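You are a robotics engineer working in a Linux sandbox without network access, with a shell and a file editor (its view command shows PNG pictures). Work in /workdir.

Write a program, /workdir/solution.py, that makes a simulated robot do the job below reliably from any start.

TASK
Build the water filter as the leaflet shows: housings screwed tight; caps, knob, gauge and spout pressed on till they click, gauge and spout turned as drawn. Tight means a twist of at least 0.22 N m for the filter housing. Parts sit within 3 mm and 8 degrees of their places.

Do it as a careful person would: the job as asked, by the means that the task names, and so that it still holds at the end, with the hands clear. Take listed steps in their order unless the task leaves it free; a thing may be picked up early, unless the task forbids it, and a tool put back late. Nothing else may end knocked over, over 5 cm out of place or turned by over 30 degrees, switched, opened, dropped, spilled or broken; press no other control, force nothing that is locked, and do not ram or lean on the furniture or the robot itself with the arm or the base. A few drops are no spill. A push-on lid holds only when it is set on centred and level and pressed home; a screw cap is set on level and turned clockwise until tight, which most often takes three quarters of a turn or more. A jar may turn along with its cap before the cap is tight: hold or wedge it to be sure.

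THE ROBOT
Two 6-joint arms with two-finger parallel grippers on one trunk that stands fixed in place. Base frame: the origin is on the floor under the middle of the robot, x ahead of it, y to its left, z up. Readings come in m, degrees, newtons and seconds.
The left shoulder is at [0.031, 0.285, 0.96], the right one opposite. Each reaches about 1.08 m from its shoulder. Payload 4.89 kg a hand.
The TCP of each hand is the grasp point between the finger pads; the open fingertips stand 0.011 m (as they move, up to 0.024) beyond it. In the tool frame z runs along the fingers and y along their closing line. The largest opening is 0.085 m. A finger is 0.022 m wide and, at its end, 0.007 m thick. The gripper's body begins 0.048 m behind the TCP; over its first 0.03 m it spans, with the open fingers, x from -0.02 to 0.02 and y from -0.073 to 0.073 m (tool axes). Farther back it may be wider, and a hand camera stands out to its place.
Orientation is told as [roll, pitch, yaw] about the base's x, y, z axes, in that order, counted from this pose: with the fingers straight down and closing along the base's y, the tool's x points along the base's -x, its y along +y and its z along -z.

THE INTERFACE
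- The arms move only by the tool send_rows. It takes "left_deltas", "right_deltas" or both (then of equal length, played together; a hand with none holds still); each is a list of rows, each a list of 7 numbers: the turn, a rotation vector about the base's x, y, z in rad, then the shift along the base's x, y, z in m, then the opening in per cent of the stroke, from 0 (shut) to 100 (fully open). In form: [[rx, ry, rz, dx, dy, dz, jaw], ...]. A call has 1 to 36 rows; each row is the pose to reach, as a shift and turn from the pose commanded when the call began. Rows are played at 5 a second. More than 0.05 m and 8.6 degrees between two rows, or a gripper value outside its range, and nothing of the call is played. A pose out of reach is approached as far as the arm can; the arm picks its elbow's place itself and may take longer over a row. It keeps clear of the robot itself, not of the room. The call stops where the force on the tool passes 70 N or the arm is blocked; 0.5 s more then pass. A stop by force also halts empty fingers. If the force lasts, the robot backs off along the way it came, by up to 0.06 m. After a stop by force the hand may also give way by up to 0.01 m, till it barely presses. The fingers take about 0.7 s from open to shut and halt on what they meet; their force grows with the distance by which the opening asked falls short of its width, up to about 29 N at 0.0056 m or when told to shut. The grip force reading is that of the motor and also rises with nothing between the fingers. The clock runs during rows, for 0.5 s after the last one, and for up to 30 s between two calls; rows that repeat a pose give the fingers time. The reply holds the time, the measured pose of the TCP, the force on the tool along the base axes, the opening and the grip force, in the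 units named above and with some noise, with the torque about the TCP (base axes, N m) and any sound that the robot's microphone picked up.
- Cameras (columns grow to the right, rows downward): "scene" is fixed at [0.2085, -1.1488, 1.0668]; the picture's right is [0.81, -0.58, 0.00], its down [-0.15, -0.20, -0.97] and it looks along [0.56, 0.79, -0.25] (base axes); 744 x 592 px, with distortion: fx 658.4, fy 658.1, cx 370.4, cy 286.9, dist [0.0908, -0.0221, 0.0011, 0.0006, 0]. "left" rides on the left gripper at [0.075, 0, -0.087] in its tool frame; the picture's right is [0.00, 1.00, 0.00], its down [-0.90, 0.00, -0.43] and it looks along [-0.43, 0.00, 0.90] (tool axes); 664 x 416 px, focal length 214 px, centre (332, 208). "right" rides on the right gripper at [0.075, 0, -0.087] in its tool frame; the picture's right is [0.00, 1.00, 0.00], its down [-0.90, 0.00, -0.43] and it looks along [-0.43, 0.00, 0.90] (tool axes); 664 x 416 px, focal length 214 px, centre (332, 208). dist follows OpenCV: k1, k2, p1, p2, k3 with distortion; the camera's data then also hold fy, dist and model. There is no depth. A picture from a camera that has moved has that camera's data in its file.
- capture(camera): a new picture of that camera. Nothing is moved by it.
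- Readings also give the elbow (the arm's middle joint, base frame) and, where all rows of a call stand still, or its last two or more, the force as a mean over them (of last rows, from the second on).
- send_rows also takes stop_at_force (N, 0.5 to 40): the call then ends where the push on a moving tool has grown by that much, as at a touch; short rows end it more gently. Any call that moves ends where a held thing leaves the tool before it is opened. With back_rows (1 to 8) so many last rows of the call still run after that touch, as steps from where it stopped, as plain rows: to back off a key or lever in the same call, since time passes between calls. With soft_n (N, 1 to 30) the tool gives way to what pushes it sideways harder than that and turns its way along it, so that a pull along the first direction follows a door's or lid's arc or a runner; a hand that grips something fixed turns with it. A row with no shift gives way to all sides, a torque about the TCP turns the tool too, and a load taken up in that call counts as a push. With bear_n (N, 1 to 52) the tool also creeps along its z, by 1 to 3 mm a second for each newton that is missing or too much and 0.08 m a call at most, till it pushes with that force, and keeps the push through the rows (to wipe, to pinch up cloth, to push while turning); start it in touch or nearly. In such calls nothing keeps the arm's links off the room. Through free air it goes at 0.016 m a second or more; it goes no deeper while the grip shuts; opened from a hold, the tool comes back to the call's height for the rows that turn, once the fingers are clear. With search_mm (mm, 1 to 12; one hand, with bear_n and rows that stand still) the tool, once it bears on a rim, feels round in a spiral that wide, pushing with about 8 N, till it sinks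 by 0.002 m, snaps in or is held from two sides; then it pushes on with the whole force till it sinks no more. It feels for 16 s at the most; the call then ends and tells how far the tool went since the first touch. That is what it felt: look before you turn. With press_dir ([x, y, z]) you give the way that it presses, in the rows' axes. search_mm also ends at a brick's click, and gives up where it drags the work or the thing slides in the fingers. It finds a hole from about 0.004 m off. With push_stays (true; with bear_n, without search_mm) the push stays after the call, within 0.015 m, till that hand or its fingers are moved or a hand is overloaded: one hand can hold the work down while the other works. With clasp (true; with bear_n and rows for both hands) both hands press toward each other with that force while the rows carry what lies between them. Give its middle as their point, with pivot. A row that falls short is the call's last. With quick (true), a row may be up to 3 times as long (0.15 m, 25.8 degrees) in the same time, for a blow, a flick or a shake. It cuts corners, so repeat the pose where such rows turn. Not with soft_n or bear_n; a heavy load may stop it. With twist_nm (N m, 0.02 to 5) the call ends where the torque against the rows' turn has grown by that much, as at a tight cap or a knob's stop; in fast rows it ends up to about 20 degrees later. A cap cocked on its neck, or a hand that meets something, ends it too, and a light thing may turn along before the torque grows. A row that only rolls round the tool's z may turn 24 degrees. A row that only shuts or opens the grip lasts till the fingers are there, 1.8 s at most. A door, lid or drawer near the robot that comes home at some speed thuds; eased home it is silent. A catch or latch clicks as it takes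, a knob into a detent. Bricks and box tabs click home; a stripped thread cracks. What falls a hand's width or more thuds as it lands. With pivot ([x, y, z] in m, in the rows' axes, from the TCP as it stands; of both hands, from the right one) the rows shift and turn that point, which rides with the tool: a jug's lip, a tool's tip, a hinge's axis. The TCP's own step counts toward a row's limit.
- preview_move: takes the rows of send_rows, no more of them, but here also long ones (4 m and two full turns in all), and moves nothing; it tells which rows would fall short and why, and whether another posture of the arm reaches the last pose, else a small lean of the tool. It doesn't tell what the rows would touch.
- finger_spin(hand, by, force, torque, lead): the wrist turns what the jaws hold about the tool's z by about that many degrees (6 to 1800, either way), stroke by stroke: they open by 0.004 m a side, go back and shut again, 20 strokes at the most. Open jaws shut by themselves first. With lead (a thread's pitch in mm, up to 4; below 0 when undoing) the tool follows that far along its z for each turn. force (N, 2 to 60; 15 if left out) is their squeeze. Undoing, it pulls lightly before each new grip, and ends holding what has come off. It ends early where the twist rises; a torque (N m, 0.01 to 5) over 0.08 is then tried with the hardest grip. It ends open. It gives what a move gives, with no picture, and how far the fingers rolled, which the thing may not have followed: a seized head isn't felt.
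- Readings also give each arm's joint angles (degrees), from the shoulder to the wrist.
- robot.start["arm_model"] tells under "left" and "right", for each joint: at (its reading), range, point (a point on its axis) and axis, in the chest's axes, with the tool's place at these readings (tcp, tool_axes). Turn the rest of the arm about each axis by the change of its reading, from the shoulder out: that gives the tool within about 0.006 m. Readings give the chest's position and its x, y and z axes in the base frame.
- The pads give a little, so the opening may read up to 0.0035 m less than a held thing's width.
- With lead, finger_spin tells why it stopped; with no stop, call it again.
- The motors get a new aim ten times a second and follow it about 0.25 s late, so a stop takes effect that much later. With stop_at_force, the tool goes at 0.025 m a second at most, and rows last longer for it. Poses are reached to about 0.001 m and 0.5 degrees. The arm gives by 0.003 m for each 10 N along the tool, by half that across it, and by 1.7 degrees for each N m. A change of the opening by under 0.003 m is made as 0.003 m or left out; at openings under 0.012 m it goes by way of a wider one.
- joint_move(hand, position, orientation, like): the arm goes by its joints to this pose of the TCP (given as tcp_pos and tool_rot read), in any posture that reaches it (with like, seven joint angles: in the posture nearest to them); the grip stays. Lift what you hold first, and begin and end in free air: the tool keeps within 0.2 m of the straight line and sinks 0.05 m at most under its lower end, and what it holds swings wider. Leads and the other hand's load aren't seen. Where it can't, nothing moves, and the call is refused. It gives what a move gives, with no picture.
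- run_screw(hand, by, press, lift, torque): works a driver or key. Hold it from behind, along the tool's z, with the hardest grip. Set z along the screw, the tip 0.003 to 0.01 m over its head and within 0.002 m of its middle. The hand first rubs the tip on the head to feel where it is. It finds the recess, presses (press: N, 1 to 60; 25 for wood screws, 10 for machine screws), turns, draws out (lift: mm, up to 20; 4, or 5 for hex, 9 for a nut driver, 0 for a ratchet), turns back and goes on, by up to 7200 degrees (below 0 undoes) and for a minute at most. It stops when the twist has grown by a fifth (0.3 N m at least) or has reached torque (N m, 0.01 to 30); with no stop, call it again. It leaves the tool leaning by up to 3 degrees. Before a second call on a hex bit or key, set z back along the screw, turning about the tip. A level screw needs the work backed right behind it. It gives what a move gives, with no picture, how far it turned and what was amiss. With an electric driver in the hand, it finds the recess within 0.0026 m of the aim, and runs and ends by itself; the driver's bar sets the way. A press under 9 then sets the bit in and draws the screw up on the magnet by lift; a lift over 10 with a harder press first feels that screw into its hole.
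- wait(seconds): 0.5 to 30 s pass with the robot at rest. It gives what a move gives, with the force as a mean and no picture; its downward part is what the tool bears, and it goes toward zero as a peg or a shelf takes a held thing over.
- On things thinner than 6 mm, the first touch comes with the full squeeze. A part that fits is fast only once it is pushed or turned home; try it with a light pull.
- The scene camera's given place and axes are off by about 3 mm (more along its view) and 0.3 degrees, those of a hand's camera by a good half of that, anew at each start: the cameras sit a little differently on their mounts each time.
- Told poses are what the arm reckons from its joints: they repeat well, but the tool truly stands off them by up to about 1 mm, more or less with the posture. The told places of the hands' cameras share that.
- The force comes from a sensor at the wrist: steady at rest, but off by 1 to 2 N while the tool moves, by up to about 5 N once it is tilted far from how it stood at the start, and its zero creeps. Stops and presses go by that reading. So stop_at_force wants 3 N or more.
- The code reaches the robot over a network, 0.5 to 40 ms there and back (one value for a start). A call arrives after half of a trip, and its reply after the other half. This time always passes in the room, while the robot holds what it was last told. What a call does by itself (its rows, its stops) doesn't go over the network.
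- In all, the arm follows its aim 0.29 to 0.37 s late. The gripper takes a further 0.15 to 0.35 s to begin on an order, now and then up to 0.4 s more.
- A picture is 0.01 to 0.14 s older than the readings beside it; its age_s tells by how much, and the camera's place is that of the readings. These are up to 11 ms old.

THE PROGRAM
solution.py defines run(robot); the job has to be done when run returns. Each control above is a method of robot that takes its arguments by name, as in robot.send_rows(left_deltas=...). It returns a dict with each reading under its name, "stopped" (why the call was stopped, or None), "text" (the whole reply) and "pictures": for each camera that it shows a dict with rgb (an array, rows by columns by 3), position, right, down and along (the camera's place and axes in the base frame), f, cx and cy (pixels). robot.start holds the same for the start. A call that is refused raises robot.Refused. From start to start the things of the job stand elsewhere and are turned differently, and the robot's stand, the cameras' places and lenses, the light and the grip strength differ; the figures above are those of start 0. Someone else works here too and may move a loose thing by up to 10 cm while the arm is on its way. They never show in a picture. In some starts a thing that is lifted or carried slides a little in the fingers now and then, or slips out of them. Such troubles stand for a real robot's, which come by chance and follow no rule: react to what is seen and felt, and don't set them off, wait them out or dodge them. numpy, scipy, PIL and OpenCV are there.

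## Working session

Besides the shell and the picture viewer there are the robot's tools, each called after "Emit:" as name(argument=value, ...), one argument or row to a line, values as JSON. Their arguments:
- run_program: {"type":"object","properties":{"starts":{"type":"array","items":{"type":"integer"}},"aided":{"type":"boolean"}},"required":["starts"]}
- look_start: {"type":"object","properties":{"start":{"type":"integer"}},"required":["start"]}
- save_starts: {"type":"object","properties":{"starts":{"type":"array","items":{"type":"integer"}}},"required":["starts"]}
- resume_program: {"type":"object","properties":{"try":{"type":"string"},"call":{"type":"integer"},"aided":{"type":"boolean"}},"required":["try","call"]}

Start 0 reads:
time: 0.0
left_tcp_pos: [0.5305, 0.183, 1.0225]
left_tool_rot: [0.1, 0.1, -0.1]
left_force: [0.0, 0.0, 0.0]
left_wrist_torque: [0.0, 0.0, 0.0]
left_gripper_width: 0.0851
left_grip_force: 0.1
left_joint angles: [12.0, 4.9, 0.0, 102.7, 107.5, 90.1, 11.9]
left_elbow: [0.0941, 0.4061, 1.3832]
right_tcp_pos: [0.4996, -0.2545, 1.0633]
right_tool_rot: [0.0, -0.1, 0.0]
right_force: [0.0, 0.0, 0.0]
right_wrist_torque: [0.0, 0.0, 0.0]
right_gripper_width: 0.0851
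right_grip_force: 0.0
right_joint angles: [4.1, -4.6, 0.0, 106.2, 101.7, 90.0, 4.1]
right_elbow: [0.0251, -0.415, 1.384]
chest position: [-0.0001, -0.0002, 0.9601]
chest axes: [[1.0, -0.0004, 0.0], [0.0004, 1.0, 0.0], [0.0, 0.0, 1.0]]
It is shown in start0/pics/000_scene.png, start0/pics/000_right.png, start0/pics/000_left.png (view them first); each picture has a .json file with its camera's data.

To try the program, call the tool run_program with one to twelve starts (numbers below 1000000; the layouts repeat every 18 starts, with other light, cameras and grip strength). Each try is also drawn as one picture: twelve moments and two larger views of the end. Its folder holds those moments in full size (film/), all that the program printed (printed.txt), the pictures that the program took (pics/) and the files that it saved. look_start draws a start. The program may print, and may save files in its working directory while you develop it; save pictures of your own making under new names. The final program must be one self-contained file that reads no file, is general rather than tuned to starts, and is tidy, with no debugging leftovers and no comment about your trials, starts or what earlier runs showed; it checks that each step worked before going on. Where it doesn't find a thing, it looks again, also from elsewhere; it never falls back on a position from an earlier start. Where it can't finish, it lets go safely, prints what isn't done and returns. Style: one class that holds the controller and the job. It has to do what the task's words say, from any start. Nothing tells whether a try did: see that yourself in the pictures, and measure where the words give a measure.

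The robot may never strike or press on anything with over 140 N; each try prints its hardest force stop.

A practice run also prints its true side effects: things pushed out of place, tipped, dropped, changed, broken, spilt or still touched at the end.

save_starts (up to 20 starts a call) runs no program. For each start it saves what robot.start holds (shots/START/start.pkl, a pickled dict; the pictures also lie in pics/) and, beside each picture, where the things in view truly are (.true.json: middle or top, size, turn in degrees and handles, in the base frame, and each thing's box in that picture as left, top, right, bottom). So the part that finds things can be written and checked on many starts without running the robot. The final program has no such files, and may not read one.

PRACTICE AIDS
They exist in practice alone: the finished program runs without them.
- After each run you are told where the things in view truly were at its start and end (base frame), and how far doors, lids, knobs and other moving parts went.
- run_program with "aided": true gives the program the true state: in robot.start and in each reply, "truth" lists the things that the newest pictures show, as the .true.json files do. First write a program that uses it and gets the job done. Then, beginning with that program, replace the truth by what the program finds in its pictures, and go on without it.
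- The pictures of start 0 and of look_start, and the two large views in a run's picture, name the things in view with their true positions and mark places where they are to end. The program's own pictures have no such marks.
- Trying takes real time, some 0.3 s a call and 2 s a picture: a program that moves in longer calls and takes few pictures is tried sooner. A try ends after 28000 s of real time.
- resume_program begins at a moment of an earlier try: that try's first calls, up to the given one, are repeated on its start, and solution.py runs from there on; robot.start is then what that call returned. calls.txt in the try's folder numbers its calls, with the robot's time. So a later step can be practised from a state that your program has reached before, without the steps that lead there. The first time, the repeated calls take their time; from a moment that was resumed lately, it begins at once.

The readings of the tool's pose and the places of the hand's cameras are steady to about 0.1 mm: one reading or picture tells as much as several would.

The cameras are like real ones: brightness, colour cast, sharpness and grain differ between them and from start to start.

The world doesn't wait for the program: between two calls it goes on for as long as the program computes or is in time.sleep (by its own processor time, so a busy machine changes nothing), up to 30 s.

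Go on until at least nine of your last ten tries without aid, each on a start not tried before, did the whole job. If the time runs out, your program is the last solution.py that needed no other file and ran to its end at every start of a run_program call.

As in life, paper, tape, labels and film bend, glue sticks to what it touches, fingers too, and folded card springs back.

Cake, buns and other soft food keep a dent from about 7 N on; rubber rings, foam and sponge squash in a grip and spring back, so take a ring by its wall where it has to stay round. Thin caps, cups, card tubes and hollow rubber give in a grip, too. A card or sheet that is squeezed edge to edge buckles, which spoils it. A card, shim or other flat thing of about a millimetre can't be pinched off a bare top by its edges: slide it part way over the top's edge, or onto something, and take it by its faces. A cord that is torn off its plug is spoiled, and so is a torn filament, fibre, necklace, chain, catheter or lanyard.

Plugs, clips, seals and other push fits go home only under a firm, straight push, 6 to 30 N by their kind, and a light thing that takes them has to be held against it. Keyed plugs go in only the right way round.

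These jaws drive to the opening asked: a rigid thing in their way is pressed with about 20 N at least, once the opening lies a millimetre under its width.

```bash
cd /workdir; ls -laR . | head -60; cat start0/pics/*.json; nproc; free -g; python3 -V; pip list 2>/dev/null
```

```text
.:
total 16
drwxr-xr-x  4 agent agent 4096 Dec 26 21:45 .
drwxr-xr-x 22 root  root  4096 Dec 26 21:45 ..
drwxr-xr-x  2 agent agent 4096 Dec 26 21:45 pics
drwxr-xr-x  3 agent agent 4096 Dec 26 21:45 start0

./pics:
total 8
drwxr-xr-x 2 agent agent 4096 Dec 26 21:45 .
drwxr-xr-x 4 agent agent 4096 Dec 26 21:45 ..

./start0:
total 12
drwxr-xr-x 3 agent agent 4096 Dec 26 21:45 .
drwxr-xr-x 4 agent agent 4096 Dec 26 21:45 ..
drwxr-xr-x 2 agent agent 4096 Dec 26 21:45 pics

./start0/pics:
total 1364
drwxr-xr-x 2 agent agent   4096 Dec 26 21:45 .
drwxr-xr-x 3 agent agent   4096 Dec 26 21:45 ..
-rw-r--r-- 1 agent agent    194 Jan  1  1970 000_left.json
-rw-r--r-- 1 agent agent 384769 Jan  1  1970 000_left.png
-rw-r--r-- 1 agent agent    195 Jan  1  1970 000_right.json
-rw-r--r-- 1 agent agent 382862 Jan  1  1970 000_right.png
-rw-r--r-- 1 agent agent    276 Jan  1  1970 000_scene.json
-rw-r--r-- 1 agent agent 605794 Jan  1  1970 000_scene.png
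{"position": [0.4558, 0.1832, 1.11], "right": [0.0032, 1.0, 0.0006], "down": [0.9031, -0.0031, 0.4295], "along": [0.4295, -0.0009, -0.9031], "f": 213.8, "cx": 332.0, "cy": 208.0, "age_s": 0.026}{"position": [0.4246, -0.255, 1.1501], "right": [0.0012, 1.0, -0.0007], "down": [0.901, -0.0008, 0.4339], "along": [0.4339, -0.0011, -0.901], "f": 213.8, "cx": 332.0, "cy": 208.0, "age_s": 0.018}{"position": [0.2085, -1.1488, 1.0668], "right": [0.814, -0.5809, 0.0], "down": [-0.1452, -0.2034, -0.9683], "along": [0.5624, 0.7882, -0.2499], "f": 658.4, "cx": 370.4, "cy": 286.9, "fy": 658.1, "dist": [0.0908, -0.0221, 0.0011, 0.0006, 0], "model": "radial", "age_s": 0.034}2
               total        used        free      shared  buff/cache   available
Mem:               3           0           3           0           0           3
Swap:              0           0           0
Python 3.13.15
```

View /workdir/start0/pics/000_scene.png

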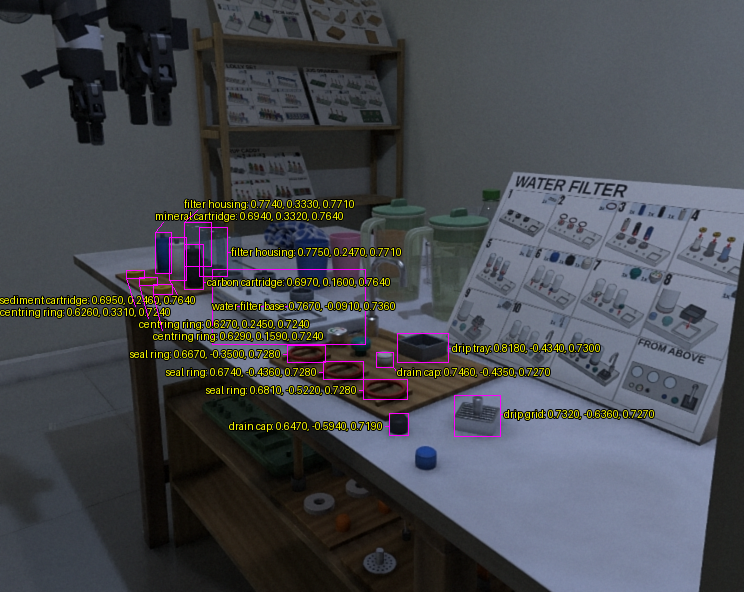

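View /workdir/start0/pics/000_right.png

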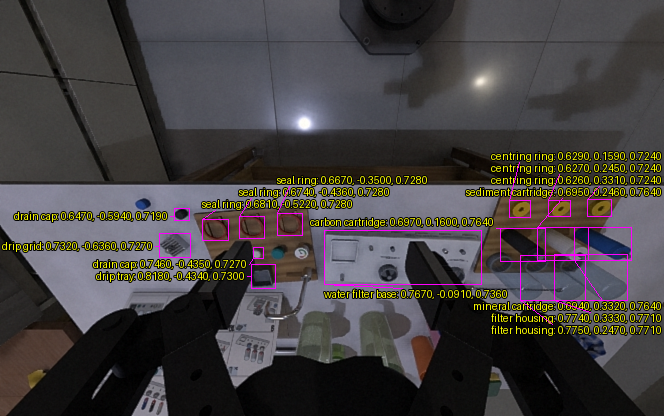

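View /workdir/start0/pics/000_left.png

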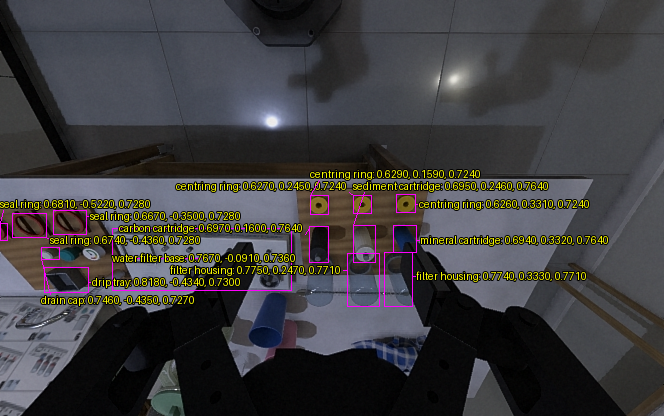

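Emit:
save_starts(
  starts=[0,1,2,3,4,5,6,7,8,9,10,11,12,13,14,15,16,17],
)

```text
shots/0: start.pkl, pics/000_scene.true.json, pics/000_right.true.json, pics/000_left.true.json
shots/1: start.pkl, pics/000_scene.true.json, pics/000_right.true.json, pics/000_left.true.json
shots/2: start.pkl, pics/000_scene.true.json, pics/000_right.true.json, pics/000_left.true.json
shots/3: start.pkl, pics/000_scene.true.json, pics/000_right.true.json, pics/000_left.true.json
shots/4: start.pkl, pics/000_scene.true.json, pics/000_right.true.json, pics/000_left.true.json
shots/5: start.pkl, pics/000_scene.true.json, pics/000_right.true.json, pics/000_left.true.json
shots/6: start.pkl, pics/000_scene.true.json, pics/000_right.true.json, pics/000_left.true.json
shots/7: start.pkl, pics/000_scene.true.json, pics/000_right.true.json, pics/000_left.true.json
shots/8: start.pkl, pics/000_scene.true.json, pics/000_right.true.json, pics/000_left.true.json
shots/9: start.pkl, pics/000_scene.true.json, pics/000_right.true.json, pics/000_left.true.json
shots/10: start.pkl, pics/000_scene.true.json, pics/000_right.true.json, pics/000_left.true.json
shots/11: start.pkl, pics/000_scene.true.json, pics/000_right.true.json, pics/000_left.true.json
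shots/12: start.pkl, pics/000_scene.true.json, pics/000_right.true.json, pics/000_left.true.json
shots/13: start.pkl, pics/000_scene.true.json, pics/000_right.true.json, pics/000_left.true.json
shots/14: start.pkl, pics/000_scene.true.json, pics/000_right.true.json, pics/000_left.true.json
shots/15: start.pkl, pics/000_scene.true.json, pics/000_right.true.json, pics/000_left.true.json
shots/16: start.pkl, pics/000_scene.true.json, pics/000_right.true.json, pics/000_left.true.json
shots/17: start.pkl, pics/000_scene.true.json, pics/000_right.true.json, pics/000_left.true.json
```

```bash
cd /workdir; ls -R shots/0; for f in shots/0/pics/*.true.json; do echo $f; cat $f; echo; done; python3 -c "
import pickle
d=pickle.load(open('shots/0/start.pkl','rb'))
for k,v in d.items():
    if k=='pictures':
        for c,p in v.items(): print(c,{a:(b if a!='rgb' else b.shape) for a,b in p.items()})
    else: print(k,repr(v))
"
```

```text
shots/0:
pics
start.pkl

shots/0/pics:
000_left.json
000_left.png
000_left.true.json
000_right.json
000_right.png
000_right.true.json
000_scene.json
000_scene.png
000_scene.true.json
shots/0/pics/000_left.true.json
{"time_s": 0.0, "things": [{"name": "water filter base", "centre": [0.767, -0.091, 0.736], "size": [0.36, 0.14, 0.052], "yaw": -93.0, "tilt": 0, "foot_top_z": [0.71, 0.762], "box": [112, 228, 291, 290]}, {"name": "seal ring", "centre": [0.681, -0.522, 0.728], "size": [0.055, 0.055, 0.005], "yaw": 5.0, "tilt": 0, "foot_top_z": [0.726, 0.731], "box": [0, 223, 7, 240]}, {"name": "sediment cartridge", "centre": [0.695, 0.246, 0.764], "size": [0.033, 0.033, 0.09], "yaw": -179.0, "tilt": 0, "foot_top_z": [0.719, 0.809], "box": [353, 225, 375, 262]}, {"name": "centring ring", "centre": [0.626, 0.331, 0.724], "size": [0.036, 0.036, 0.01], "yaw":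 -179.0, "tilt": 0, "foot_top_z": [0.719, 0.729], "box": [396, 194, 415, 212]}, {"name": "seal ring", "centre": [0.674, -0.436, 0.728], "size": [0.055, 0.055, 0.005], "yaw": 5.0, "tilt": 0, "foot_top_z": [0.726, 0.731], "box": [12, 213, 46, 237]}, {"name": "carbon cartridge", "centre": [0.697, 0.16, 0.764], "size": [0.033, 0.033, 0.09], "yaw": -179.0, "tilt": 0, "foot_top_z": [0.719, 0.809], "box": [309, 226, 328, 262]}, {"name": "centring ring", "centre": [0.627, 0.245, 0.724], "size": [0.036, 0.036, 0.01], "yaw": -179.0, "tilt": 0, "foot_top_z": [0.719, 0.729], "box": [353, 195, 371, 213]}, {"name": "seal ring", "centre": [0.667, -0.35, 0.728], "size": [0.055, 0.055, 0.005], "yaw": 5.0, "tilt": 0, "foot_top_z": [0.726, 0.731], "box": [53, 210, 86, 234]}, {"name": "mineral cartridge", "centre": [0.694, 0.332, 0.764], "size": [0.033, 0.033, 0.09], "yaw": -179.0, "tilt": 0, "foot_top_z": [0.719, 0.809], "box": [393, 225, 416, 252]}, {"name": "centring ring", "centre": [0.629, 0.159, 0.724], "size": [0.036, 0.036, 0.01], "yaw": -179.0, "tilt": 0, "foot_top_z": [0.719, 0.729], "box": [310, 195, 328, 214]}, {"name": "drip tray", "centre": [0.818, -0.434, 0.73], "size": [0.054, 0.054, 0.022], "yaw": 5.0, "tilt": 0, "foot_top_z": [0.719, 0.741], "box": [44, 267, 88, 292]}, {"name": "drip grid", "centre": [0.732, -0.636, 0.727], "size": [0.046, 0.046, 0.035], "yaw": -147.0, "tilt": 0, "foot_top_z": [0.71, 0.745]}, {"name": "filter housing", "centre": [0.774, 0.333, 0.771], "size": [0.054, 0.054, 0.104], "yaw": -179.0, "tilt": 0, "foot_top_z": [0.719, 0.823], "box": [384, 252, 412, 306]}, {"name": "drain cap", "centre": [0.746, -0.435, 0.727], "size": [0.022, 0.022, 0.017], "yaw": 5.0, "tilt": 0, "foot_top_z": [0.719, 0.736], "box": [41, 247, 59, 259]}, {"name": "filter housing",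 "centre": [0.775, 0.247, 0.771], "size": [0.054, 0.054, 0.104], "yaw": -179.0, "tilt": 0, "foot_top_z": [0.719, 0.823], "box": [347, 253, 379, 306]}, {"name": "drain cap", "centre": [0.647, -0.594, 0.719], "size": [0.022, 0.022, 0.017], "yaw": -175.0, "tilt": 0, "foot_top_z": [0.71, 0.727]}]}
shots/0/pics/000_right.true.json
{"time_s": 0.0, "things": [{"name": "water filter base", "centre": [0.767, -0.091, 0.736], "size": [0.36, 0.14, 0.052], "yaw": -93.0, "tilt": 0, "foot_top_z": [0.71, 0.762], "box": [324, 230, 481, 284]}, {"name": "seal ring", "centre": [0.681, -0.522, 0.728], "size": [0.055, 0.055, 0.005], "yaw": 5.0, "tilt": 0, "foot_top_z": [0.726, 0.731], "box": [202, 219, 228, 240]}, {"name": "sediment cartridge", "centre": [0.695, 0.246, 0.764], "size": [0.033, 0.033, 0.09], "yaw": -179.0, "tilt": 0, "foot_top_z": [0.719, 0.809], "box": [537, 227, 588, 260]}, {"name": "centring ring", "centre": [0.626, 0.331, 0.724], "size": [0.036, 0.036, 0.01], "yaw": -179.0, "tilt": 0, "foot_top_z": [0.719, 0.729], "box": [587, 199, 611, 216]}, {"name": "seal ring", "centre": [0.674, -0.436, 0.728], "size": [0.055, 0.055, 0.005], "yaw": 5.0, "tilt": 0, "foot_top_z": [0.726, 0.731], "box": [239, 216, 264, 238]}, {"name": "carbon cartridge", "centre": [0.697, 0.16, 0.764], "size": [0.033, 0.033, 0.09], "yaw": -179.0, "tilt": 0, "foot_top_z": [0.719, 0.809], "box": [500, 228, 545, 261]}, {"name": "centring ring", "centre": [0.627, 0.245, 0.724], "size": [0.036, 0.036, 0.01], "yaw": -179.0, "tilt": 0, "foot_top_z": [0.719, 0.729], "box": [548, 200, 570, 216]}, {"name": "seal ring", "centre": [0.667, -0.35, 0.728], "size": [0.055, 0.055, 0.005], "yaw": 5.0, "tilt": 0, "foot_top_z": [0.726, 0.731], "box": [277, 213, 302, 235]}, {"name": "mineral cartridge", "centre": [0.694, 0.332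, 0.764], "size": [0.033, 0.033, 0.09], "yaw": -179.0, "tilt": 0, "foot_top_z": [0.719, 0.809], "box": [574, 227, 631, 260]}, {"name": "centring ring", "centre": [0.629, 0.159, 0.724], "size": [0.036, 0.036, 0.01], "yaw": -179.0, "tilt": 0, "foot_top_z": [0.719, 0.729], "box": [509, 200, 530, 217]}, {"name": "drip tray", "centre": [0.818, -0.434, 0.73], "size": [0.054, 0.054, 0.022], "yaw": 5.0, "tilt": 0, "foot_top_z": [0.719, 0.741], "box": [251, 264, 275, 288]}, {"name": "drip grid", "centre": [0.732, -0.636, 0.727], "size": [0.046, 0.046, 0.035], "yaw": -147.0, "tilt": 0, "foot_top_z": [0.71, 0.745], "box": [159, 233, 190, 257]}, {"name": "filter housing", "centre": [0.774, 0.333, 0.771], "size": [0.054, 0.054, 0.104], "yaw": -179.0, "tilt": 0, "foot_top_z": [0.719, 0.823], "box": [554, 254, 627, 300]}, {"name": "drain cap", "centre": [0.746, -0.435, 0.727], "size": [0.022, 0.022, 0.017], "yaw": 5.0, "tilt": 0, "foot_top_z": [0.719, 0.736], "box": [253, 247, 263, 258]}, {"name": "filter housing", "centre": [0.775, 0.247, 0.771], "size": [0.054, 0.054, 0.104], "yaw": -179.0, "tilt": 0, "foot_top_z": [0.719, 0.823], "box": [520, 255, 585, 300]}, {"name": "drain cap", "centre": [0.647, -0.594, 0.719], "size": [0.022, 0.022, 0.017], "yaw": -175.0, "tilt": 0, "foot_top_z": [0.71, 0.727], "box": [174, 208, 189, 220]}]}
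shots/0/pics/000_scene.true.json
{"time_s": 0.0, "things": [{"name": "water filter base", "centre": [0.767, -0.091, 0.736], "size": [0.36, 0.14, 0.052], "yaw": -93.0, "tilt": 0, "foot_top_z": [0.71, 0.762], "box": [212, 269, 365, 344]}, {"name": "seal ring", "centre": [0.681, -0.522, 0.728], "size": [0.055, 0.055, 0.005], "yaw": 5.0, "tilt": 0, "foot_top_z": [0.726, 0.731], "box": [363, 379, 407, 399]}, {"name": "sediment cartridge", "centre": [0.695, 0.246, 0.764], "size": [0.033, 0.033, 0.09], "yaw": -179.0, "tilt": 0, "foot_top_z": [0.719, 0.809], "box": [169, 237, 186, 280]}, {"name": "centring ring", "centre": [0.626, 0.331, 0.724], "size": [0.036, 0.036, 0.01], "yaw": -179.0, "tilt": 0, "foot_top_z": [0.719, 0.729], "box": [126, 270, 144, 278]}, {"name": "seal ring", "centre": [0.674, -0.436, 0.728], "size": [0.055, 0.055, 0.005], "yaw": 5.0, "tilt": 0, "foot_top_z": [0.726, 0.731], "box": [323, 361, 363, 379]}, {"name": "carbon cartridge", "centre": [0.697, 0.16, 0.764], "size": [0.033, 0.033, 0.09], "yaw": -179.0, "tilt": 0, "foot_top_z": [0.719, 0.809], "box": [184, 244, 203, 289]}, {"name": "centring ring", "centre": [0.627, 0.245, 0.724], "size": [0.036, 0.036, 0.01], "yaw": -179.0, "tilt": 0, "foot_top_z": [0.719, 0.729], "box": [139, 277, 157, 285]}, {"name": "seal ring", "centre": [0.667, -0.35, 0.728], "size": [0.055, 0.055, 0.005], "yaw": 5.0, "tilt": 0, "foot_top_z": [0.726, 0.731], "box": [287, 345, 325, 362]}, {"name": "mineral cartridge", "centre": [0.694, 0.332, 0.764], "size": [0.033, 0.033, 0.09], "yaw": -179.0, "tilt": 0, "foot_top_z": [0.719, 0.809], "box": [155, 232, 171, 273]}, {"name": "centring ring", "centre": [0.629, 0.159, 0.724], "size": [0.036, 0.036, 0.01], "yaw": -179.0, "tilt": 0, "foot_top_z": [0.719, 0.729], "box": [153, 284, 172, 294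]}, {"name": "drip tray", "centre": [0.818, -0.434, 0.73], "size": [0.054, 0.054, 0.022], "yaw": 5.0, "tilt": 0, "foot_top_z": [0.719, 0.741], "box": [397, 333, 448, 362]}, {"name": "drip grid", "centre": [0.732, -0.636, 0.727], "size": [0.046, 0.046, 0.035], "yaw": -147.0, "tilt": 0, "foot_top_z": [0.71, 0.745], "box": [454, 395, 500, 436]}, {"name": "filter housing", "centre": [0.774, 0.333, 0.771], "size": [0.054, 0.054, 0.104], "yaw": -179.0, "tilt": 0, "foot_top_z": [0.719, 0.823], "box": [184, 222, 211, 266]}, {"name": "drain cap", "centre": [0.746, -0.435, 0.727], "size": [0.022, 0.022, 0.017], "yaw": 5.0, "tilt": 0, "foot_top_z": [0.719, 0.736], "box": [376, 352, 393, 367]}, {"name": "filter housing", "centre": [0.775, 0.247, 0.771], "size": [0.054, 0.054, 0.104], "yaw": -179.0, "tilt": 0, "foot_top_z": [0.719, 0.823], "box": [199, 227, 227, 276]}, {"name": "drain cap", "centre": [0.647, -0.594, 0.719], "size": [0.022, 0.022, 0.017], "yaw": -175.0, "tilt": 0, "foot_top_z": [0.71, 0.727], "box": [389, 413, 408, 435]}]}
stopped None
text 'time: 0.0\nleft_tcp_pos: [0.5305, 0.183, 1.0225]\nleft_tool_rot: [0.1, 0.1, -0.1]\nleft_force: [0.0, 0.0, 0.0]\nleft_wrist_torque: [0.0, 0.0, 0.0]\nleft_gripper_width: 0.0851\nleft_grip_force: 0.1\nleft_joint angles: [12.0, 4.9, 0.0, 102.7, 107.5, 90.1, 11.9]\nleft_elbow: [0.0941, 0.4061, 1.3832]\nright_tcp_pos: [0.4996, -0.2545, 1.0633]\nright_tool_rot: [0.0, -0.1, 0.0]\nright_force: [0.0, 0.0, 0.0]\nright_wrist_torque: [0.0, 0.0, 0.0]\nright_gripper_width: 0.0851\nright_grip_force: 0.0\nright_joint angles: [4.1, -4.6, 0.0, 106.2, 101.7, 90.0, 4.1]\nright_elbow: [0.0251, -0.415, 1.384]\nchest position: [-0.0001, -0.0002, 0.9601]\nchest axes: [[1.0, -0.0004, 0.0], [0.0004, 1.0, 0.0], [0.0, 0.0, 1.0]]'
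time 0.0
left_tcp_pos [0.5305, 0.183, 1.0225]
left_tool_rot [0.1, 0.1, -0.1]
left_force [0.0, 0.0, 0.0]
left_wrist_torque [0.0, 0.0, 0.0]
left_gripper_width 0.0851
left_grip_force 0.1
left_joint angles [12.0, 4.9, 0.0, 102.7, 107.5, 90.1, 11.9]
left_elbow [0.0941, 0.4061, 1.3832]
right_tcp_pos [0.4996, -0.2545, 1.0633]
right_tool_rot [0.0, -0.1, 0.0]
right_force [0.0, 0.0, 0.0]
right_wrist_torque [0.0, 0.0, 0.0]
right_gripper_width 0.0851
right_grip_force 0.0
right_joint angles [4.1, -4.6, 0.0, 106.2, 101.7, 90.0, 4.1]
right_elbow [0.0251, -0.415, 1.384]
chest position [-0.0001, -0.0002, 0.9601]
chest axes [[1.0, -0.0004, 0.0], [0.0004, 1.0, 0.0], [0.0, 0.0, 1.0]]
scene {'position': array([ 0.2085, -1.1488,  1.0668]), 'right': array([ 0.814 , -0.5809,  0.    ]), 'down': array([-0.1452, -0.2034, -0.9683]), 'along': array([ 0.5624,  0.7882, -0.2499]), 'f': 658.4, 'cx': 370.4, 'cy': 286.9, 'fy': 658.1, 'dist': array([ 0.0908, -0.0221,  0.0011,  0.0006,  0.    ]), 'model': 'radial', 'age_s': 0.034, 'rgb': (592, 744, 3)}
right {'position': array([ 0.4246, -0.255 ,  1.1501]), 'right': array([ 1.2e-03,  1.0e+00, -7.0e-04]), 'down': array([ 9.010e-01, -8.000e-04,  4.339e-01]), 'along': array([ 0.4339, -0.0011, -0.901 ]), 'f': 213.8, 'cx': 332.0, 'cy': 208.0, 'age_s': 0.018, 'rgb': (416, 664, 3)}
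left {'position': array([0.4558, 0.1832, 1.11  ]), 'right': array([3.2e-03, 1.0e+00, 6.0e-04]), 'down': array([ 0.9031, -0.0031,  0.4295]), 'along': array([ 4.295e-01, -9.000e-04, -9.031e-01]), 'f': 213.8, 'cx': 332.0, 'cy': 208.0, 'age_s': 0.026, 'rgb': (416, 664, 3)}
arm_model {'left': {'at': [12.0, 4.91, 0.0, 102.74, 107.52, 90.06, 11.88], 'range': [[-170.0, 170.0], [-95.0, 112.0], [0.0, 0.0], [2.0, 164.0], [-66.0, 273.0], [-170.0, 170.0], [-175.0, 175.0]], 'point': [[0.06, 0.42, 0.0], [0.0313, 0.285, 0.0], [0.0313, 0.285, 0.0], [0.0942, 0.4056, 0.4234], [0.4595, 0.3279, 0.3046], [0.4331, 0.2037, 0.3046], [0.5307, 0.183, 0.2043]], 'axis': [[0.0, 0.0, -1.0], [0.208, 0.9781, 0.0], [0.0, 0.0, 0.0], [0.208, 0.9781, 0.0], [-0.208, -0.9781, 0.0], [0.9781, -0.208, -0.0023], [0.002, -0.0015, 1.0]], 'slides': [False, False, False, False, False, False, False], 'tcp': [0.5304, 0.1832, 0.0623], 'tool_axes': [[-1.0, 0.0021, 0.002], [0.0021, 1.0, 0.0015], [-0.002, 0.0015, -1.0]]}, 'right': {'at': [4.09, -4.61, 0.0, 106.18, 101.7, 90.0, 4.1], 'range': [[-170.0, 170.0], [-95.0, 112.0], [0.0, 0.0], [2.0, 164.0], [-66.0, 273.0], [-170.0, 170.0], [-175.0, 175.0]], 'point': [[0.06, -0.42, 0.0], [0.0502, -0.2824, 0.0], [0.0502, -0.2824, 0.0], [0.0254, -0.4155, 0.4236], [0.4085, -0.3881, 0.345], [0.3994, -0.2614, 0.345], [0.4994, -0.2542, 0.2452]], 'axis': [[0.0, 0.0, 1.0], [-0.0713, 0.9975, 0.0], [0.0, 0.0, 0.0], [-0.0713, 0.9975, 0.0], [0.0713, -0.9975, 0.0], [-0.9974, -0.0713, -0.0023], [0.0023, 0.0001, -1.0]], 'slides': [False, False, False, False, False, False, False], 'tcp': [0.4997, -0.2542, 0.1032], 'tool_axes': [[-1.0, 0.0001, -0.0023], [0.0001, 1.0, 0.0001], [0.0023, 0.0001, -1.0]]}}
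```

View /workdir/shots/0/pics/000_scene.png

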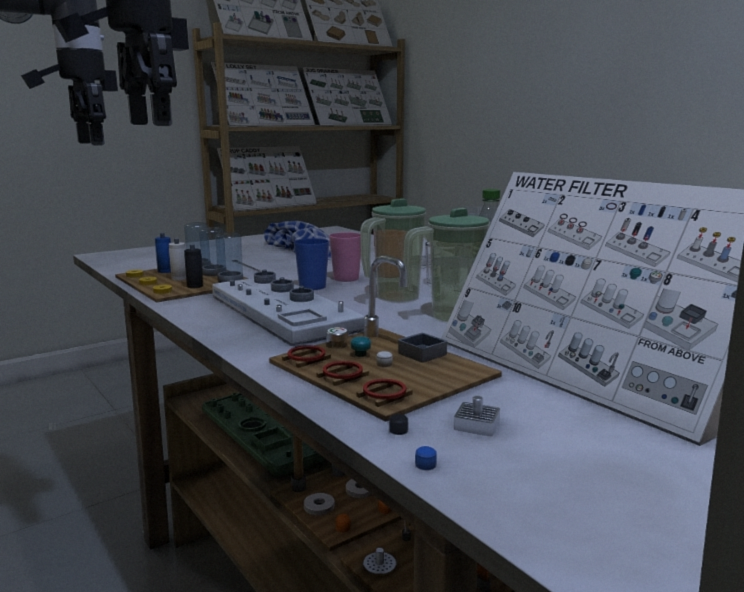

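```bash
cd /workdir; cat > mont.py <<'E'
import sys,cv2,numpy as np
def mont(files,out,cols=3,scale=1.0,gamma=0.8,crop=None):
    ims=[]
    for f in files:
        im=cv2.imread(f) if isinstance(f,str) else f
        if crop: im=im[crop[1]:crop[3],crop[0]:crop[2]]
        im=cv2.resize(im,None,fx=scale,fy=scale,interpolation=cv2.INTER_CUBIC if scale>1 else cv2.INTER_AREA)
        im=(255*(im/255.)**gamma).astype(np.uint8)
        ims.append(im)
    h=max(i.shape[0] for i in ims);w=max(i.shape[1] for i in ims)
    rows=(len(ims)+cols-1)//cols
    M=np.zeros((rows*h,cols*w,3),np.uint8)
    for k,i in enumerate(ims):
        M[k//cols*h:k//cols*h+i.shape[0],k%cols*w:k%cols*w+i.shape[1]]=i
    cv2.imwrite(out,M)
E
mkdir -p v; python3 -c "
from mont import *
mont([f'shots/{i}/pics/000_scene.png' for i in range(1,7)],'v/a.png',3,0.9)
mont([f'shots/{i}/pics/000_scene.png' for i in range(7,13)],'v/b.png',3,0.9)
mont([f'shots/{i}/pics/000_scene.png' for i in range(13,18)],'v/c.png',3,0.9)
import json
for i in range(18):
    T={}
    for c in ['left','right','scene']:
        for t in json.load(open(f'shots/{i}/pics/000_{c}.true.json'))['things']:
            T[(t['name'],tuple(t['centre']))]=t
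    print(i,len(T),[ (t['centre'],t['yaw']) for t in T.values() if 'base' in t['name']], sorted(set(k[0] for k in T)) if i<3 else '')
"
```

```text
0 16 [([0.767, -0.091, 0.736], -93.0)] ['carbon cartridge', 'centring ring', 'drain cap', 'drip grid', 'drip tray', 'filter housing', 'mineral cartridge', 'seal ring', 'sediment cartridge', 'water filter base']
1 16 [([0.689, -0.156, 0.736], -92.0)] ['carbon cartridge', 'centring ring', 'drain cap', 'drip grid', 'drip tray', 'filter housing', 'mineral cartridge', 'seal ring', 'sediment cartridge', 'water filter base']
2 16 [([0.864, -0.106, 0.736], -92.0)] ['carbon cartridge', 'centring ring', 'drain cap', 'drip grid', 'drip tray', 'filter housing', 'mineral cartridge', 'seal ring', 'sediment cartridge', 'water filter base']
3 16 [([0.76, -0.05, 0.736], -90.0)] 
4 16 [([0.73, -0.102, 0.736], -90.0)] 
5 16 [([0.706, -0.098, 0.736], -86.0)] 
6 16 [([0.798, -0.061, 0.736], -93.0)] 
7 16 [([0.732, 0.053, 0.736], -93.0)] 
8 16 [([0.682, -0.106, 0.736], -95.0)] 
9 16 [([0.697, 0.004, 0.736], -88.0)] 
10 16 [([0.696, 0.0, 0.736], -84.0)] 
11 16 [([0.726, -0.155, 0.736], -85.0)] 
12 16 [([0.69, -0.001, 0.736], -94.0)] 
13 16 [([0.78, -0.114, 0.736], -89.0)] 
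14 16 [([0.755, -0.086, 0.736], -90.0)] 
15 16 [([0.735, -0.157, 0.736], -89.0)] 
16 16 [([0.812, -0.109, 0.736], -87.0)] 
17 16 [([0.701, -0.012, 0.736], -91.0)] 
```

View /workdir/v/a.png

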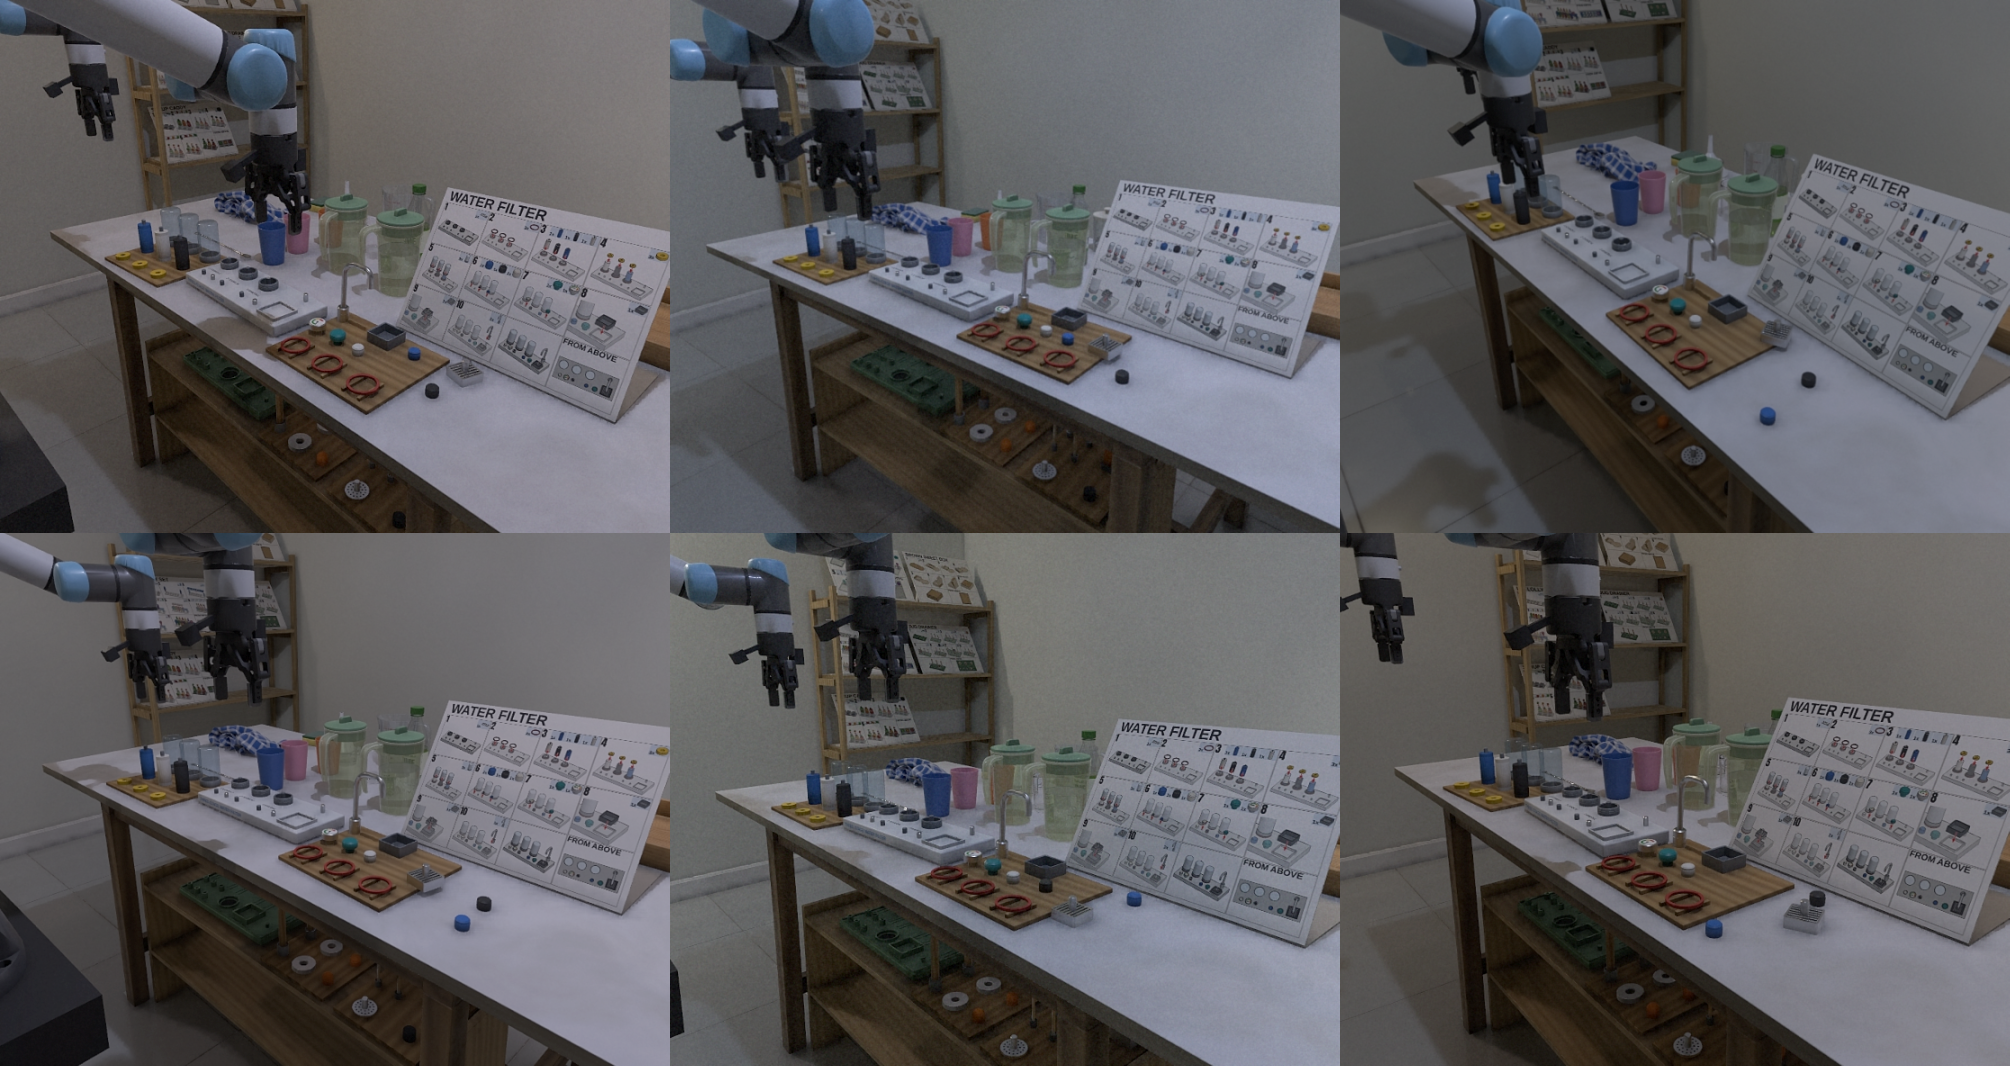

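```bash
cd /workdir; python3 -c "
from mont import *
mont([f'shots/{i}/pics/000_right.png' for i in range(0,18)],'v/a.png',3,1.0,crop=(0,120,664,400))
import json,pickle
for i in range(18):
    T={}
    for c in ['left','right','scene']:
        for t in json.load(open(f'shots/{i}/pics/000_{c}.true.json'))['things']:
            T[(t['name'],tuple(t['centre']))]=t
    d=pickle.load(open(f'shots/{i}/start.pkl','rb'))
    print(i,d['left_tcp_pos'],d['left_tool_rot'],d['right_tcp_pos'],d['right_tool_rot'],d['chest position'],d['pictures']['right']['f'],d['pictures']['left']['f'])
    for k,t in sorted(T.items()):
        if i<2 or t['name'] in ('drain cap','drip grid','drip tray','sediment cartridge','water filter base'): print('    ',t['name'],t['centre'],t['yaw'],t['tilt'],t['foot_top_z'])
"
```

```text
0 [0.5305, 0.183, 1.0225] [0.1, 0.1, -0.1] [0.4996, -0.2545, 1.0633] [0.0, -0.1, 0.0] [-0.0001, -0.0002, 0.9601] 213.8 213.8
     carbon cartridge [0.697, 0.16, 0.764] -179.0 0 [0.719, 0.809]
     centring ring [0.626, 0.331, 0.724] -179.0 0 [0.719, 0.729]
     centring ring [0.627, 0.245, 0.724] -179.0 0 [0.719, 0.729]
     centring ring [0.629, 0.159, 0.724] -179.0 0 [0.719, 0.729]
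     drain cap [0.647, -0.594, 0.719] -175.0 0 [0.71, 0.727]
     drain cap [0.746, -0.435, 0.727] 5.0 0 [0.719, 0.736]
     drip grid [0.732, -0.636, 0.727] -147.0 0 [0.71, 0.745]
     drip tray [0.818, -0.434, 0.73] 5.0 0 [0.719, 0.741]
     filter housing [0.774, 0.333, 0.771] -179.0 0 [0.719, 0.823]
     filter housing [0.775, 0.247, 0.771] -179.0 0 [0.719, 0.823]
     mineral cartridge [0.694, 0.332, 0.764] -179.0 0 [0.719, 0.809]
     seal ring [0.667, -0.35, 0.728] 5.0 0 [0.726, 0.731]
     seal ring [0.674, -0.436, 0.728] 5.0 0 [0.726, 0.731]
     seal ring [0.681, -0.522, 0.728] 5.0 0 [0.726, 0.731]
     sediment cartridge [0.695, 0.246, 0.764] -179.0 0 [0.719, 0.809]
     water filter base [0.767, -0.091, 0.736] -93.0 0 [0.71, 0.762]
1 [0.5528, 0.2197, 1.0466] [0.0, 0.0, -0.1] [0.5892, -0.3875, 0.9681] [0.0, 0.0, 0.0] [0.0, 0.0, 0.96] 213.8 213.8
     carbon cartridge [0.657, 0.094, 0.764] -177.0 0 [0.719, 0.809]
     centring ring [0.58, 0.262, 0.724] -177.0 0 [0.719, 0.729]
     centring ring [0.585, 0.177, 0.724] -177.0 0 [0.719, 0.729]
     centring ring [0.589, 0.091, 0.724] -177.0 0 [0.719, 0.729]
     drain cap [0.68, -0.495, 0.727] 0.0 0 [0.719, 0.736]
     drain cap [0.688, -0.656, 0.719] 21.0 0 [0.71, 0.727]
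     drip grid [0.77, -0.663, 0.727] -108.0 0 [0.71, 0.745]
     drip tray [0.752, -0.5, 0.73] 0.0 0 [0.719, 0.741]
     filter housing [0.728, 0.27, 0.771] -177.0 0 [0.719, 0.823]
     filter housing [0.732, 0.184, 0.771] -177.0 0 [0.719, 0.823]
     mineral cartridge [0.648, 0.266, 0.764] -177.0 0 [0.719, 0.809]
     seal ring [0.608, -0.576, 0.728] 0.0 0 [0.726, 0.731]
     seal ring [0.608, -0.49, 0.728] 0.0 0 [0.726, 0.731]
     seal ring [0.608, -0.404, 0.728] 0.0 0 [0.726, 0.731]
     sediment cartridge [0.653, 0.18, 0.764] -177.0 0 [0.719, 0.809]
     water filter base [0.689, -0.156, 0.736] -92.0 0 [0.71, 0.762]
2 [0.6749, 0.2444, 0.9699] [0.0, 0.0, -0.1] [0.5352, -0.2656, 0.9929] [0.0, 0.0, -0.1] [-0.0001, -0.0001, 0.9601] 213.8 213.8
     drain cap [0.791, -0.628, 0.719] 172.0 0 [0.71, 0.727]
     drain cap [0.83, -0.445, 0.727] 0.0 0 [0.719, 0.736]
     drip grid [0.847, -0.564, 0.736] -94.0 0 [0.719, 0.754]
     drip tray [0.902, -0.45, 0.73] 0.0 0 [0.719, 0.741]
     sediment cartridge [0.815, 0.257, 0.764] 179.0 0 [0.719, 0.809]
     water filter base [0.864, -0.106, 0.736] -92.0 0 [0.71, 0.762]
3 [0.64, 0.2484, 1.0423] [0.0, 0.0, 0.0] [0.5345, -0.1691, 0.9711] [0.0, 0.0, 0.0] [0.0, 0.0001, 0.9598] 213.8 213.8
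     drain cap [0.735, -0.392, 0.727] -2.0 0 [0.719, 0.736]
     drain cap [0.778, -0.615, 0.719] 73.0 0 [0.71, 0.727]
     drip grid [0.822, -0.508, 0.737] 26.0 0 [0.719, 0.754]
     drip tray [0.806, -0.4, 0.73] -2.0 0 [0.719, 0.741]
     sediment cartridge [0.697, 0.319, 0.764] 179.0 0 [0.719, 0.809]
     water filter base [0.76, -0.05, 0.736] -90.0 0 [0.71, 0.762]
4 [0.6273, 0.1864, 0.9607] [0.0, -0.1, -0.1] [0.5338, -0.2872, 1.0236] [0.0, 0.0, 0.0] [0.0, 0.0002, 0.9599] 213.8 213.8
     drain cap [0.697, -0.442, 0.727] -3.0 0 [0.719, 0.736]
     drain cap [0.709, -0.668, 0.719] 40.0 0 [0.71, 0.727]
     drip grid [0.697, -0.564, 0.736] 78.0 0 [0.719, 0.754]
     drip tray [0.768, -0.45, 0.73] -3.0 0 [0.719, 0.741]
     sediment cartridge [0.668, 0.24, 0.764] -180.0 0 [0.719, 0.809]
     water filter base [0.73, -0.102, 0.736] -90.0 0 [0.71, 0.762]
5 [0.5615, 0.2101, 0.9926] [0.0, 0.0, 0.0] [0.5487, -0.2524, 1.0305] [0.0, -0.1, 0.0] [0.0, -0.0, 0.96] 213.8 213.8
     drain cap [0.68, -0.445, 0.727] 0.0 0 [0.719, 0.736]
     drain cap [0.696, -0.507, 0.727] 71.0 0 [0.719, 0.736]
     drip grid [0.665, -0.594, 0.727] 92.0 0 [0.71, 0.745]
     drip tray [0.752, -0.45, 0.73] 0.0 0 [0.719, 0.741]
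     sediment cartridge [0.668, 0.24, 0.764] 180.0 0 [0.719, 0.809]
     water filter base [0.706, -0.098, 0.736] -86.0 0 [0.71, 0.762]
6 [0.5517, 0.308, 1.034] [0.1, 0.1, -0.1] [0.6366, -0.3214, 0.9856] [0.0, 0.0, -0.1] [0.0002, -0.0, 0.9601] 213.8 213.8
     drain cap [0.78, -0.395, 0.727] 0.0 0 [0.719, 0.736]
     drain cap [0.875, -0.574, 0.719] -84.0 0 [0.71, 0.727]
     drip grid [0.812, -0.604, 0.727] -154.0 0 [0.71, 0.745]
     drip tray [0.852, -0.4, 0.73] 0.0 0 [0.719, 0.741]
     sediment cartridge [0.763, 0.289, 0.764] -176.0 0 [0.719, 0.809]
     water filter base [0.798, -0.061, 0.736] -93.0 0 [0.71, 0.762]
7 [0.5577, 0.3346, 1.0029] [0.0, 0.0, -0.1] [0.5394, -0.1512, 1.0091] [-0.1, 0.1, 0.0] [0.0001, 0.0, 0.9598] 213.8 213.8
     drain cap [0.73, -0.295, 0.727] 0.0 0 [0.719, 0.736]
     drain cap [0.815, -0.486, 0.719] -6.0 0 [0.71, 0.727]
     drip grid [0.771, -0.41, 0.736] -1.0 0 [0.719, 0.754]
     drip tray [0.802, -0.3, 0.73] 0.0 0 [0.719, 0.741]
     sediment cartridge [0.706, 0.406, 0.764] -179.0 0 [0.719, 0.809]
     water filter base [0.732, 0.053, 0.736] -93.0 0 [0.71, 0.762]
8 [0.7032, 0.223, 0.9584] [0.0, 0.0, -0.1] [0.6211, -0.264, 0.9751] [0.0, 0.0, 0.0] [0.0001, 0.0001, 0.9601] 213.8 213.8
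     drain cap [0.616, -0.603, 0.719] -108.0 0 [0.71, 0.727]
     drain cap [0.672, -0.444, 0.727] 1.0 0 [0.719, 0.736]
     drip grid [0.736, -0.62, 0.727] 116.0 0 [0.71, 0.745]
     drip tray [0.744, -0.448, 0.73] 1.0 0 [0.719, 0.741]
     sediment cartridge [0.662, 0.263, 0.764] -174.0 0 [0.719, 0.809]
     water filter base [0.682, -0.106, 0.736] -95.0 0 [0.71, 0.762]
9 [0.6172, 0.2874, 1.0329] [0.0, 0.0, 0.0] [0.662, -0.2509, 1.0616] [0.0, 0.0, 0.0] [-0.0001, 0.0, 0.9601] 213.8 213.8
     drain cap [0.548, -0.463, 0.719] 1.0 0 [0.71, 0.727]
     drain cap [0.693, -0.334, 0.727] -1.0 0 [0.719, 0.736]
     drip grid [0.656, -0.52, 0.727] 105.0 0 [0.71, 0.745]
     drip tray [0.764, -0.34, 0.73] -1.0 0 [0.719, 0.741]
     sediment cartridge [0.659, 0.367, 0.764] -175.0 0 [0.719, 0.809]
     water filter base [0.697, 0.004, 0.736] -88.0 0 [0.71, 0.762]
10 [0.5424, 0.2586, 1.0626] [0.0, 0.0, -0.1] [0.624, -0.2395, 0.9665] [0.0, -0.1, -0.2] [0.0002, 0.0, 0.9598] 213.8 213.8
     drain cap [0.68, -0.542, 0.719] -155.0 0 [0.71, 0.727]
     drain cap [0.695, -0.343, 0.727] -1.0 0 [0.719, 0.736]
     drip grid [0.73, -0.427, 0.736] -171.0 0 [0.719, 0.754]
     drip tray [0.767, -0.349, 0.73] -1.0 0 [0.719, 0.741]
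     sediment cartridge [0.653, 0.355, 0.764] 177.0 0 [0.719, 0.809]
     water filter base [0.696, 0.0, 0.736] -84.0 0 [0.71, 0.762]
11 [0.6484, 0.1479, 1.0414] [0.0, 0.0, 0.0] [0.6749, -0.4441, 0.9999] [0.0, 0.0, -0.1] [-0.0, -0.0001, 0.9599] 213.8 213.8
     drain cap [0.723, -0.677, 0.719] -138.0 0 [0.71, 0.727]
     drain cap [0.73, -0.495, 0.727] 0.0 0 [0.719, 0.736]
     drip grid [0.806, -0.704, 0.727] -109.0 0 [0.71, 0.745]
     drip tray [0.802, -0.5, 0.73] 0.0 0 [0.719, 0.741]
     sediment cartridge [0.714, 0.183, 0.764] 177.0 0 [0.719, 0.809]
     water filter base [0.726, -0.155, 0.736] -85.0 0 [0.71, 0.762]
12 [0.6196, 0.4108, 0.9789] [0.0, 0.0, 0.0] [0.5267, -0.1919, 1.014] [0.0, 0.0, -0.1] [0.0001, -0.0, 0.9601] 213.8 213.8
     drain cap [0.68, -0.507, 0.719] 44.0 0 [0.71, 0.727]
     drain cap [0.68, -0.345, 0.727] 0.0 0 [0.719, 0.736]
     drip grid [0.713, -0.571, 0.727] -123.0 0 [0.71, 0.745]
     drip tray [0.752, -0.35, 0.73] 0.0 0 [0.719, 0.741]
     sediment cartridge [0.669, 0.332, 0.764] 179.0 0 [0.719, 0.809]
     water filter base [0.69, -0.001, 0.736] -94.0 0 [0.71, 0.762]
13 [0.5399, 0.1507, 0.9815] [0.0, 0.1, 0.0] [0.5927, -0.3234, 1.0339] [0.0, 0.1, -0.1] [-0.0, 0.0001, 0.9599] 213.8 213.8
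     drain cap [0.779, -0.633, 0.719] -82.0 0 [0.71, 0.727]
     drain cap [0.78, -0.445, 0.727] 0.0 0 [0.719, 0.736]
     drip grid [0.862, -0.64, 0.727] 151.0 0 [0.71, 0.745]
     drip tray [0.852, -0.45, 0.73] 0.0 0 [0.719, 0.741]
     sediment cartridge [0.752, 0.249, 0.764] 179.0 0 [0.719, 0.809]
     water filter base [0.78, -0.114, 0.736] -89.0 0 [0.71, 0.762]
14 [0.5639, 0.2797, 1.0238] [0.0, -0.1, 0.0] [0.6524, -0.2473, 1.0539] [0.0, 0.0, -0.1] [-0.0002, -0.0001, 0.9602] 213.8 213.8
     drain cap [0.652, -0.595, 0.719] 100.0 0 [0.71, 0.727]
     drain cap [0.712, -0.426, 0.727] -3.0 0 [0.719, 0.736]
     drip grid [0.726, -0.623, 0.727] -2.0 0 [0.71, 0.745]
     drip tray [0.784, -0.434, 0.73] -3.0 0 [0.719, 0.741]
     sediment cartridge [0.707, 0.254, 0.764] 174.0 0 [0.719, 0.809]
     water filter base [0.755, -0.086, 0.736] -90.0 0 [0.71, 0.762]
15 [0.5999, 0.1431, 0.9609] [0.0, 0.0, -0.1] [0.5224, -0.3586, 0.9806] [0.0, 0.0, 0.0] [0.0001, -0.0, 0.9599] 213.8 213.8
     drain cap [0.679, -0.659, 0.718] 31.0 180 [0.71, 0.727]
     drain cap [0.68, -0.495, 0.727] 0.0 0 [0.719, 0.736]
     drip grid [0.679, -0.551, 0.736] -89.0 0 [0.719, 0.754]
     drip tray [0.752, -0.5, 0.73] 0.0 0 [0.719, 0.741]
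     sediment cartridge [0.668, 0.203, 0.764] 177.0 0 [0.719, 0.809]
     water filter base [0.735, -0.157, 0.736] -89.0 0 [0.71, 0.762]
16 [0.5971, 0.283, 1.021] [0.0, 0.0, 0.0] [0.7158, -0.3626, 0.9726] [0.0, 0.0, 0.0] [0.0, -0.0, 0.96] 213.8 213.8
     drain cap [0.78, -0.445, 0.727] 0.0 0 [0.719, 0.736]
     drain cap [0.859, -0.619, 0.719] 12.0 0 [0.71, 0.727]
     drip grid [0.75, -0.616, 0.727] 44.0 0 [0.71, 0.745]
     drip tray [0.852, -0.45, 0.73] 0.0 0 [0.719, 0.741]
     sediment cartridge [0.758, 0.242, 0.764] 176.0 0 [0.719, 0.809]
     water filter base [0.812, -0.109, 0.736] -87.0 0 [0.71, 0.762]
17 [0.6502, 0.3172, 1.0334] [0.0, 0.0, 0.0] [0.5335, -0.1701, 1.0118] [0.1, 0.0, 0.0] [0.0, -0.0001, 0.96] 213.8 213.8
     drain cap [0.546, -0.37, 0.719] 149.0 0 [0.71, 0.727]
     drain cap [0.701, -0.352, 0.727] -1.0 0 [0.719, 0.736]
     drip grid [0.759, -0.5, 0.732] -12.0 11 [0.71, 0.755]
     drip tray [0.773, -0.358, 0.73] -1.0 0 [0.719, 0.741]
     sediment cartridge [0.649, 0.356, 0.764] -178.0 0 [0.719, 0.809]
     water filter base [0.701, -0.012, 0.736] -91.0 0 [0.71, 0.762]
```

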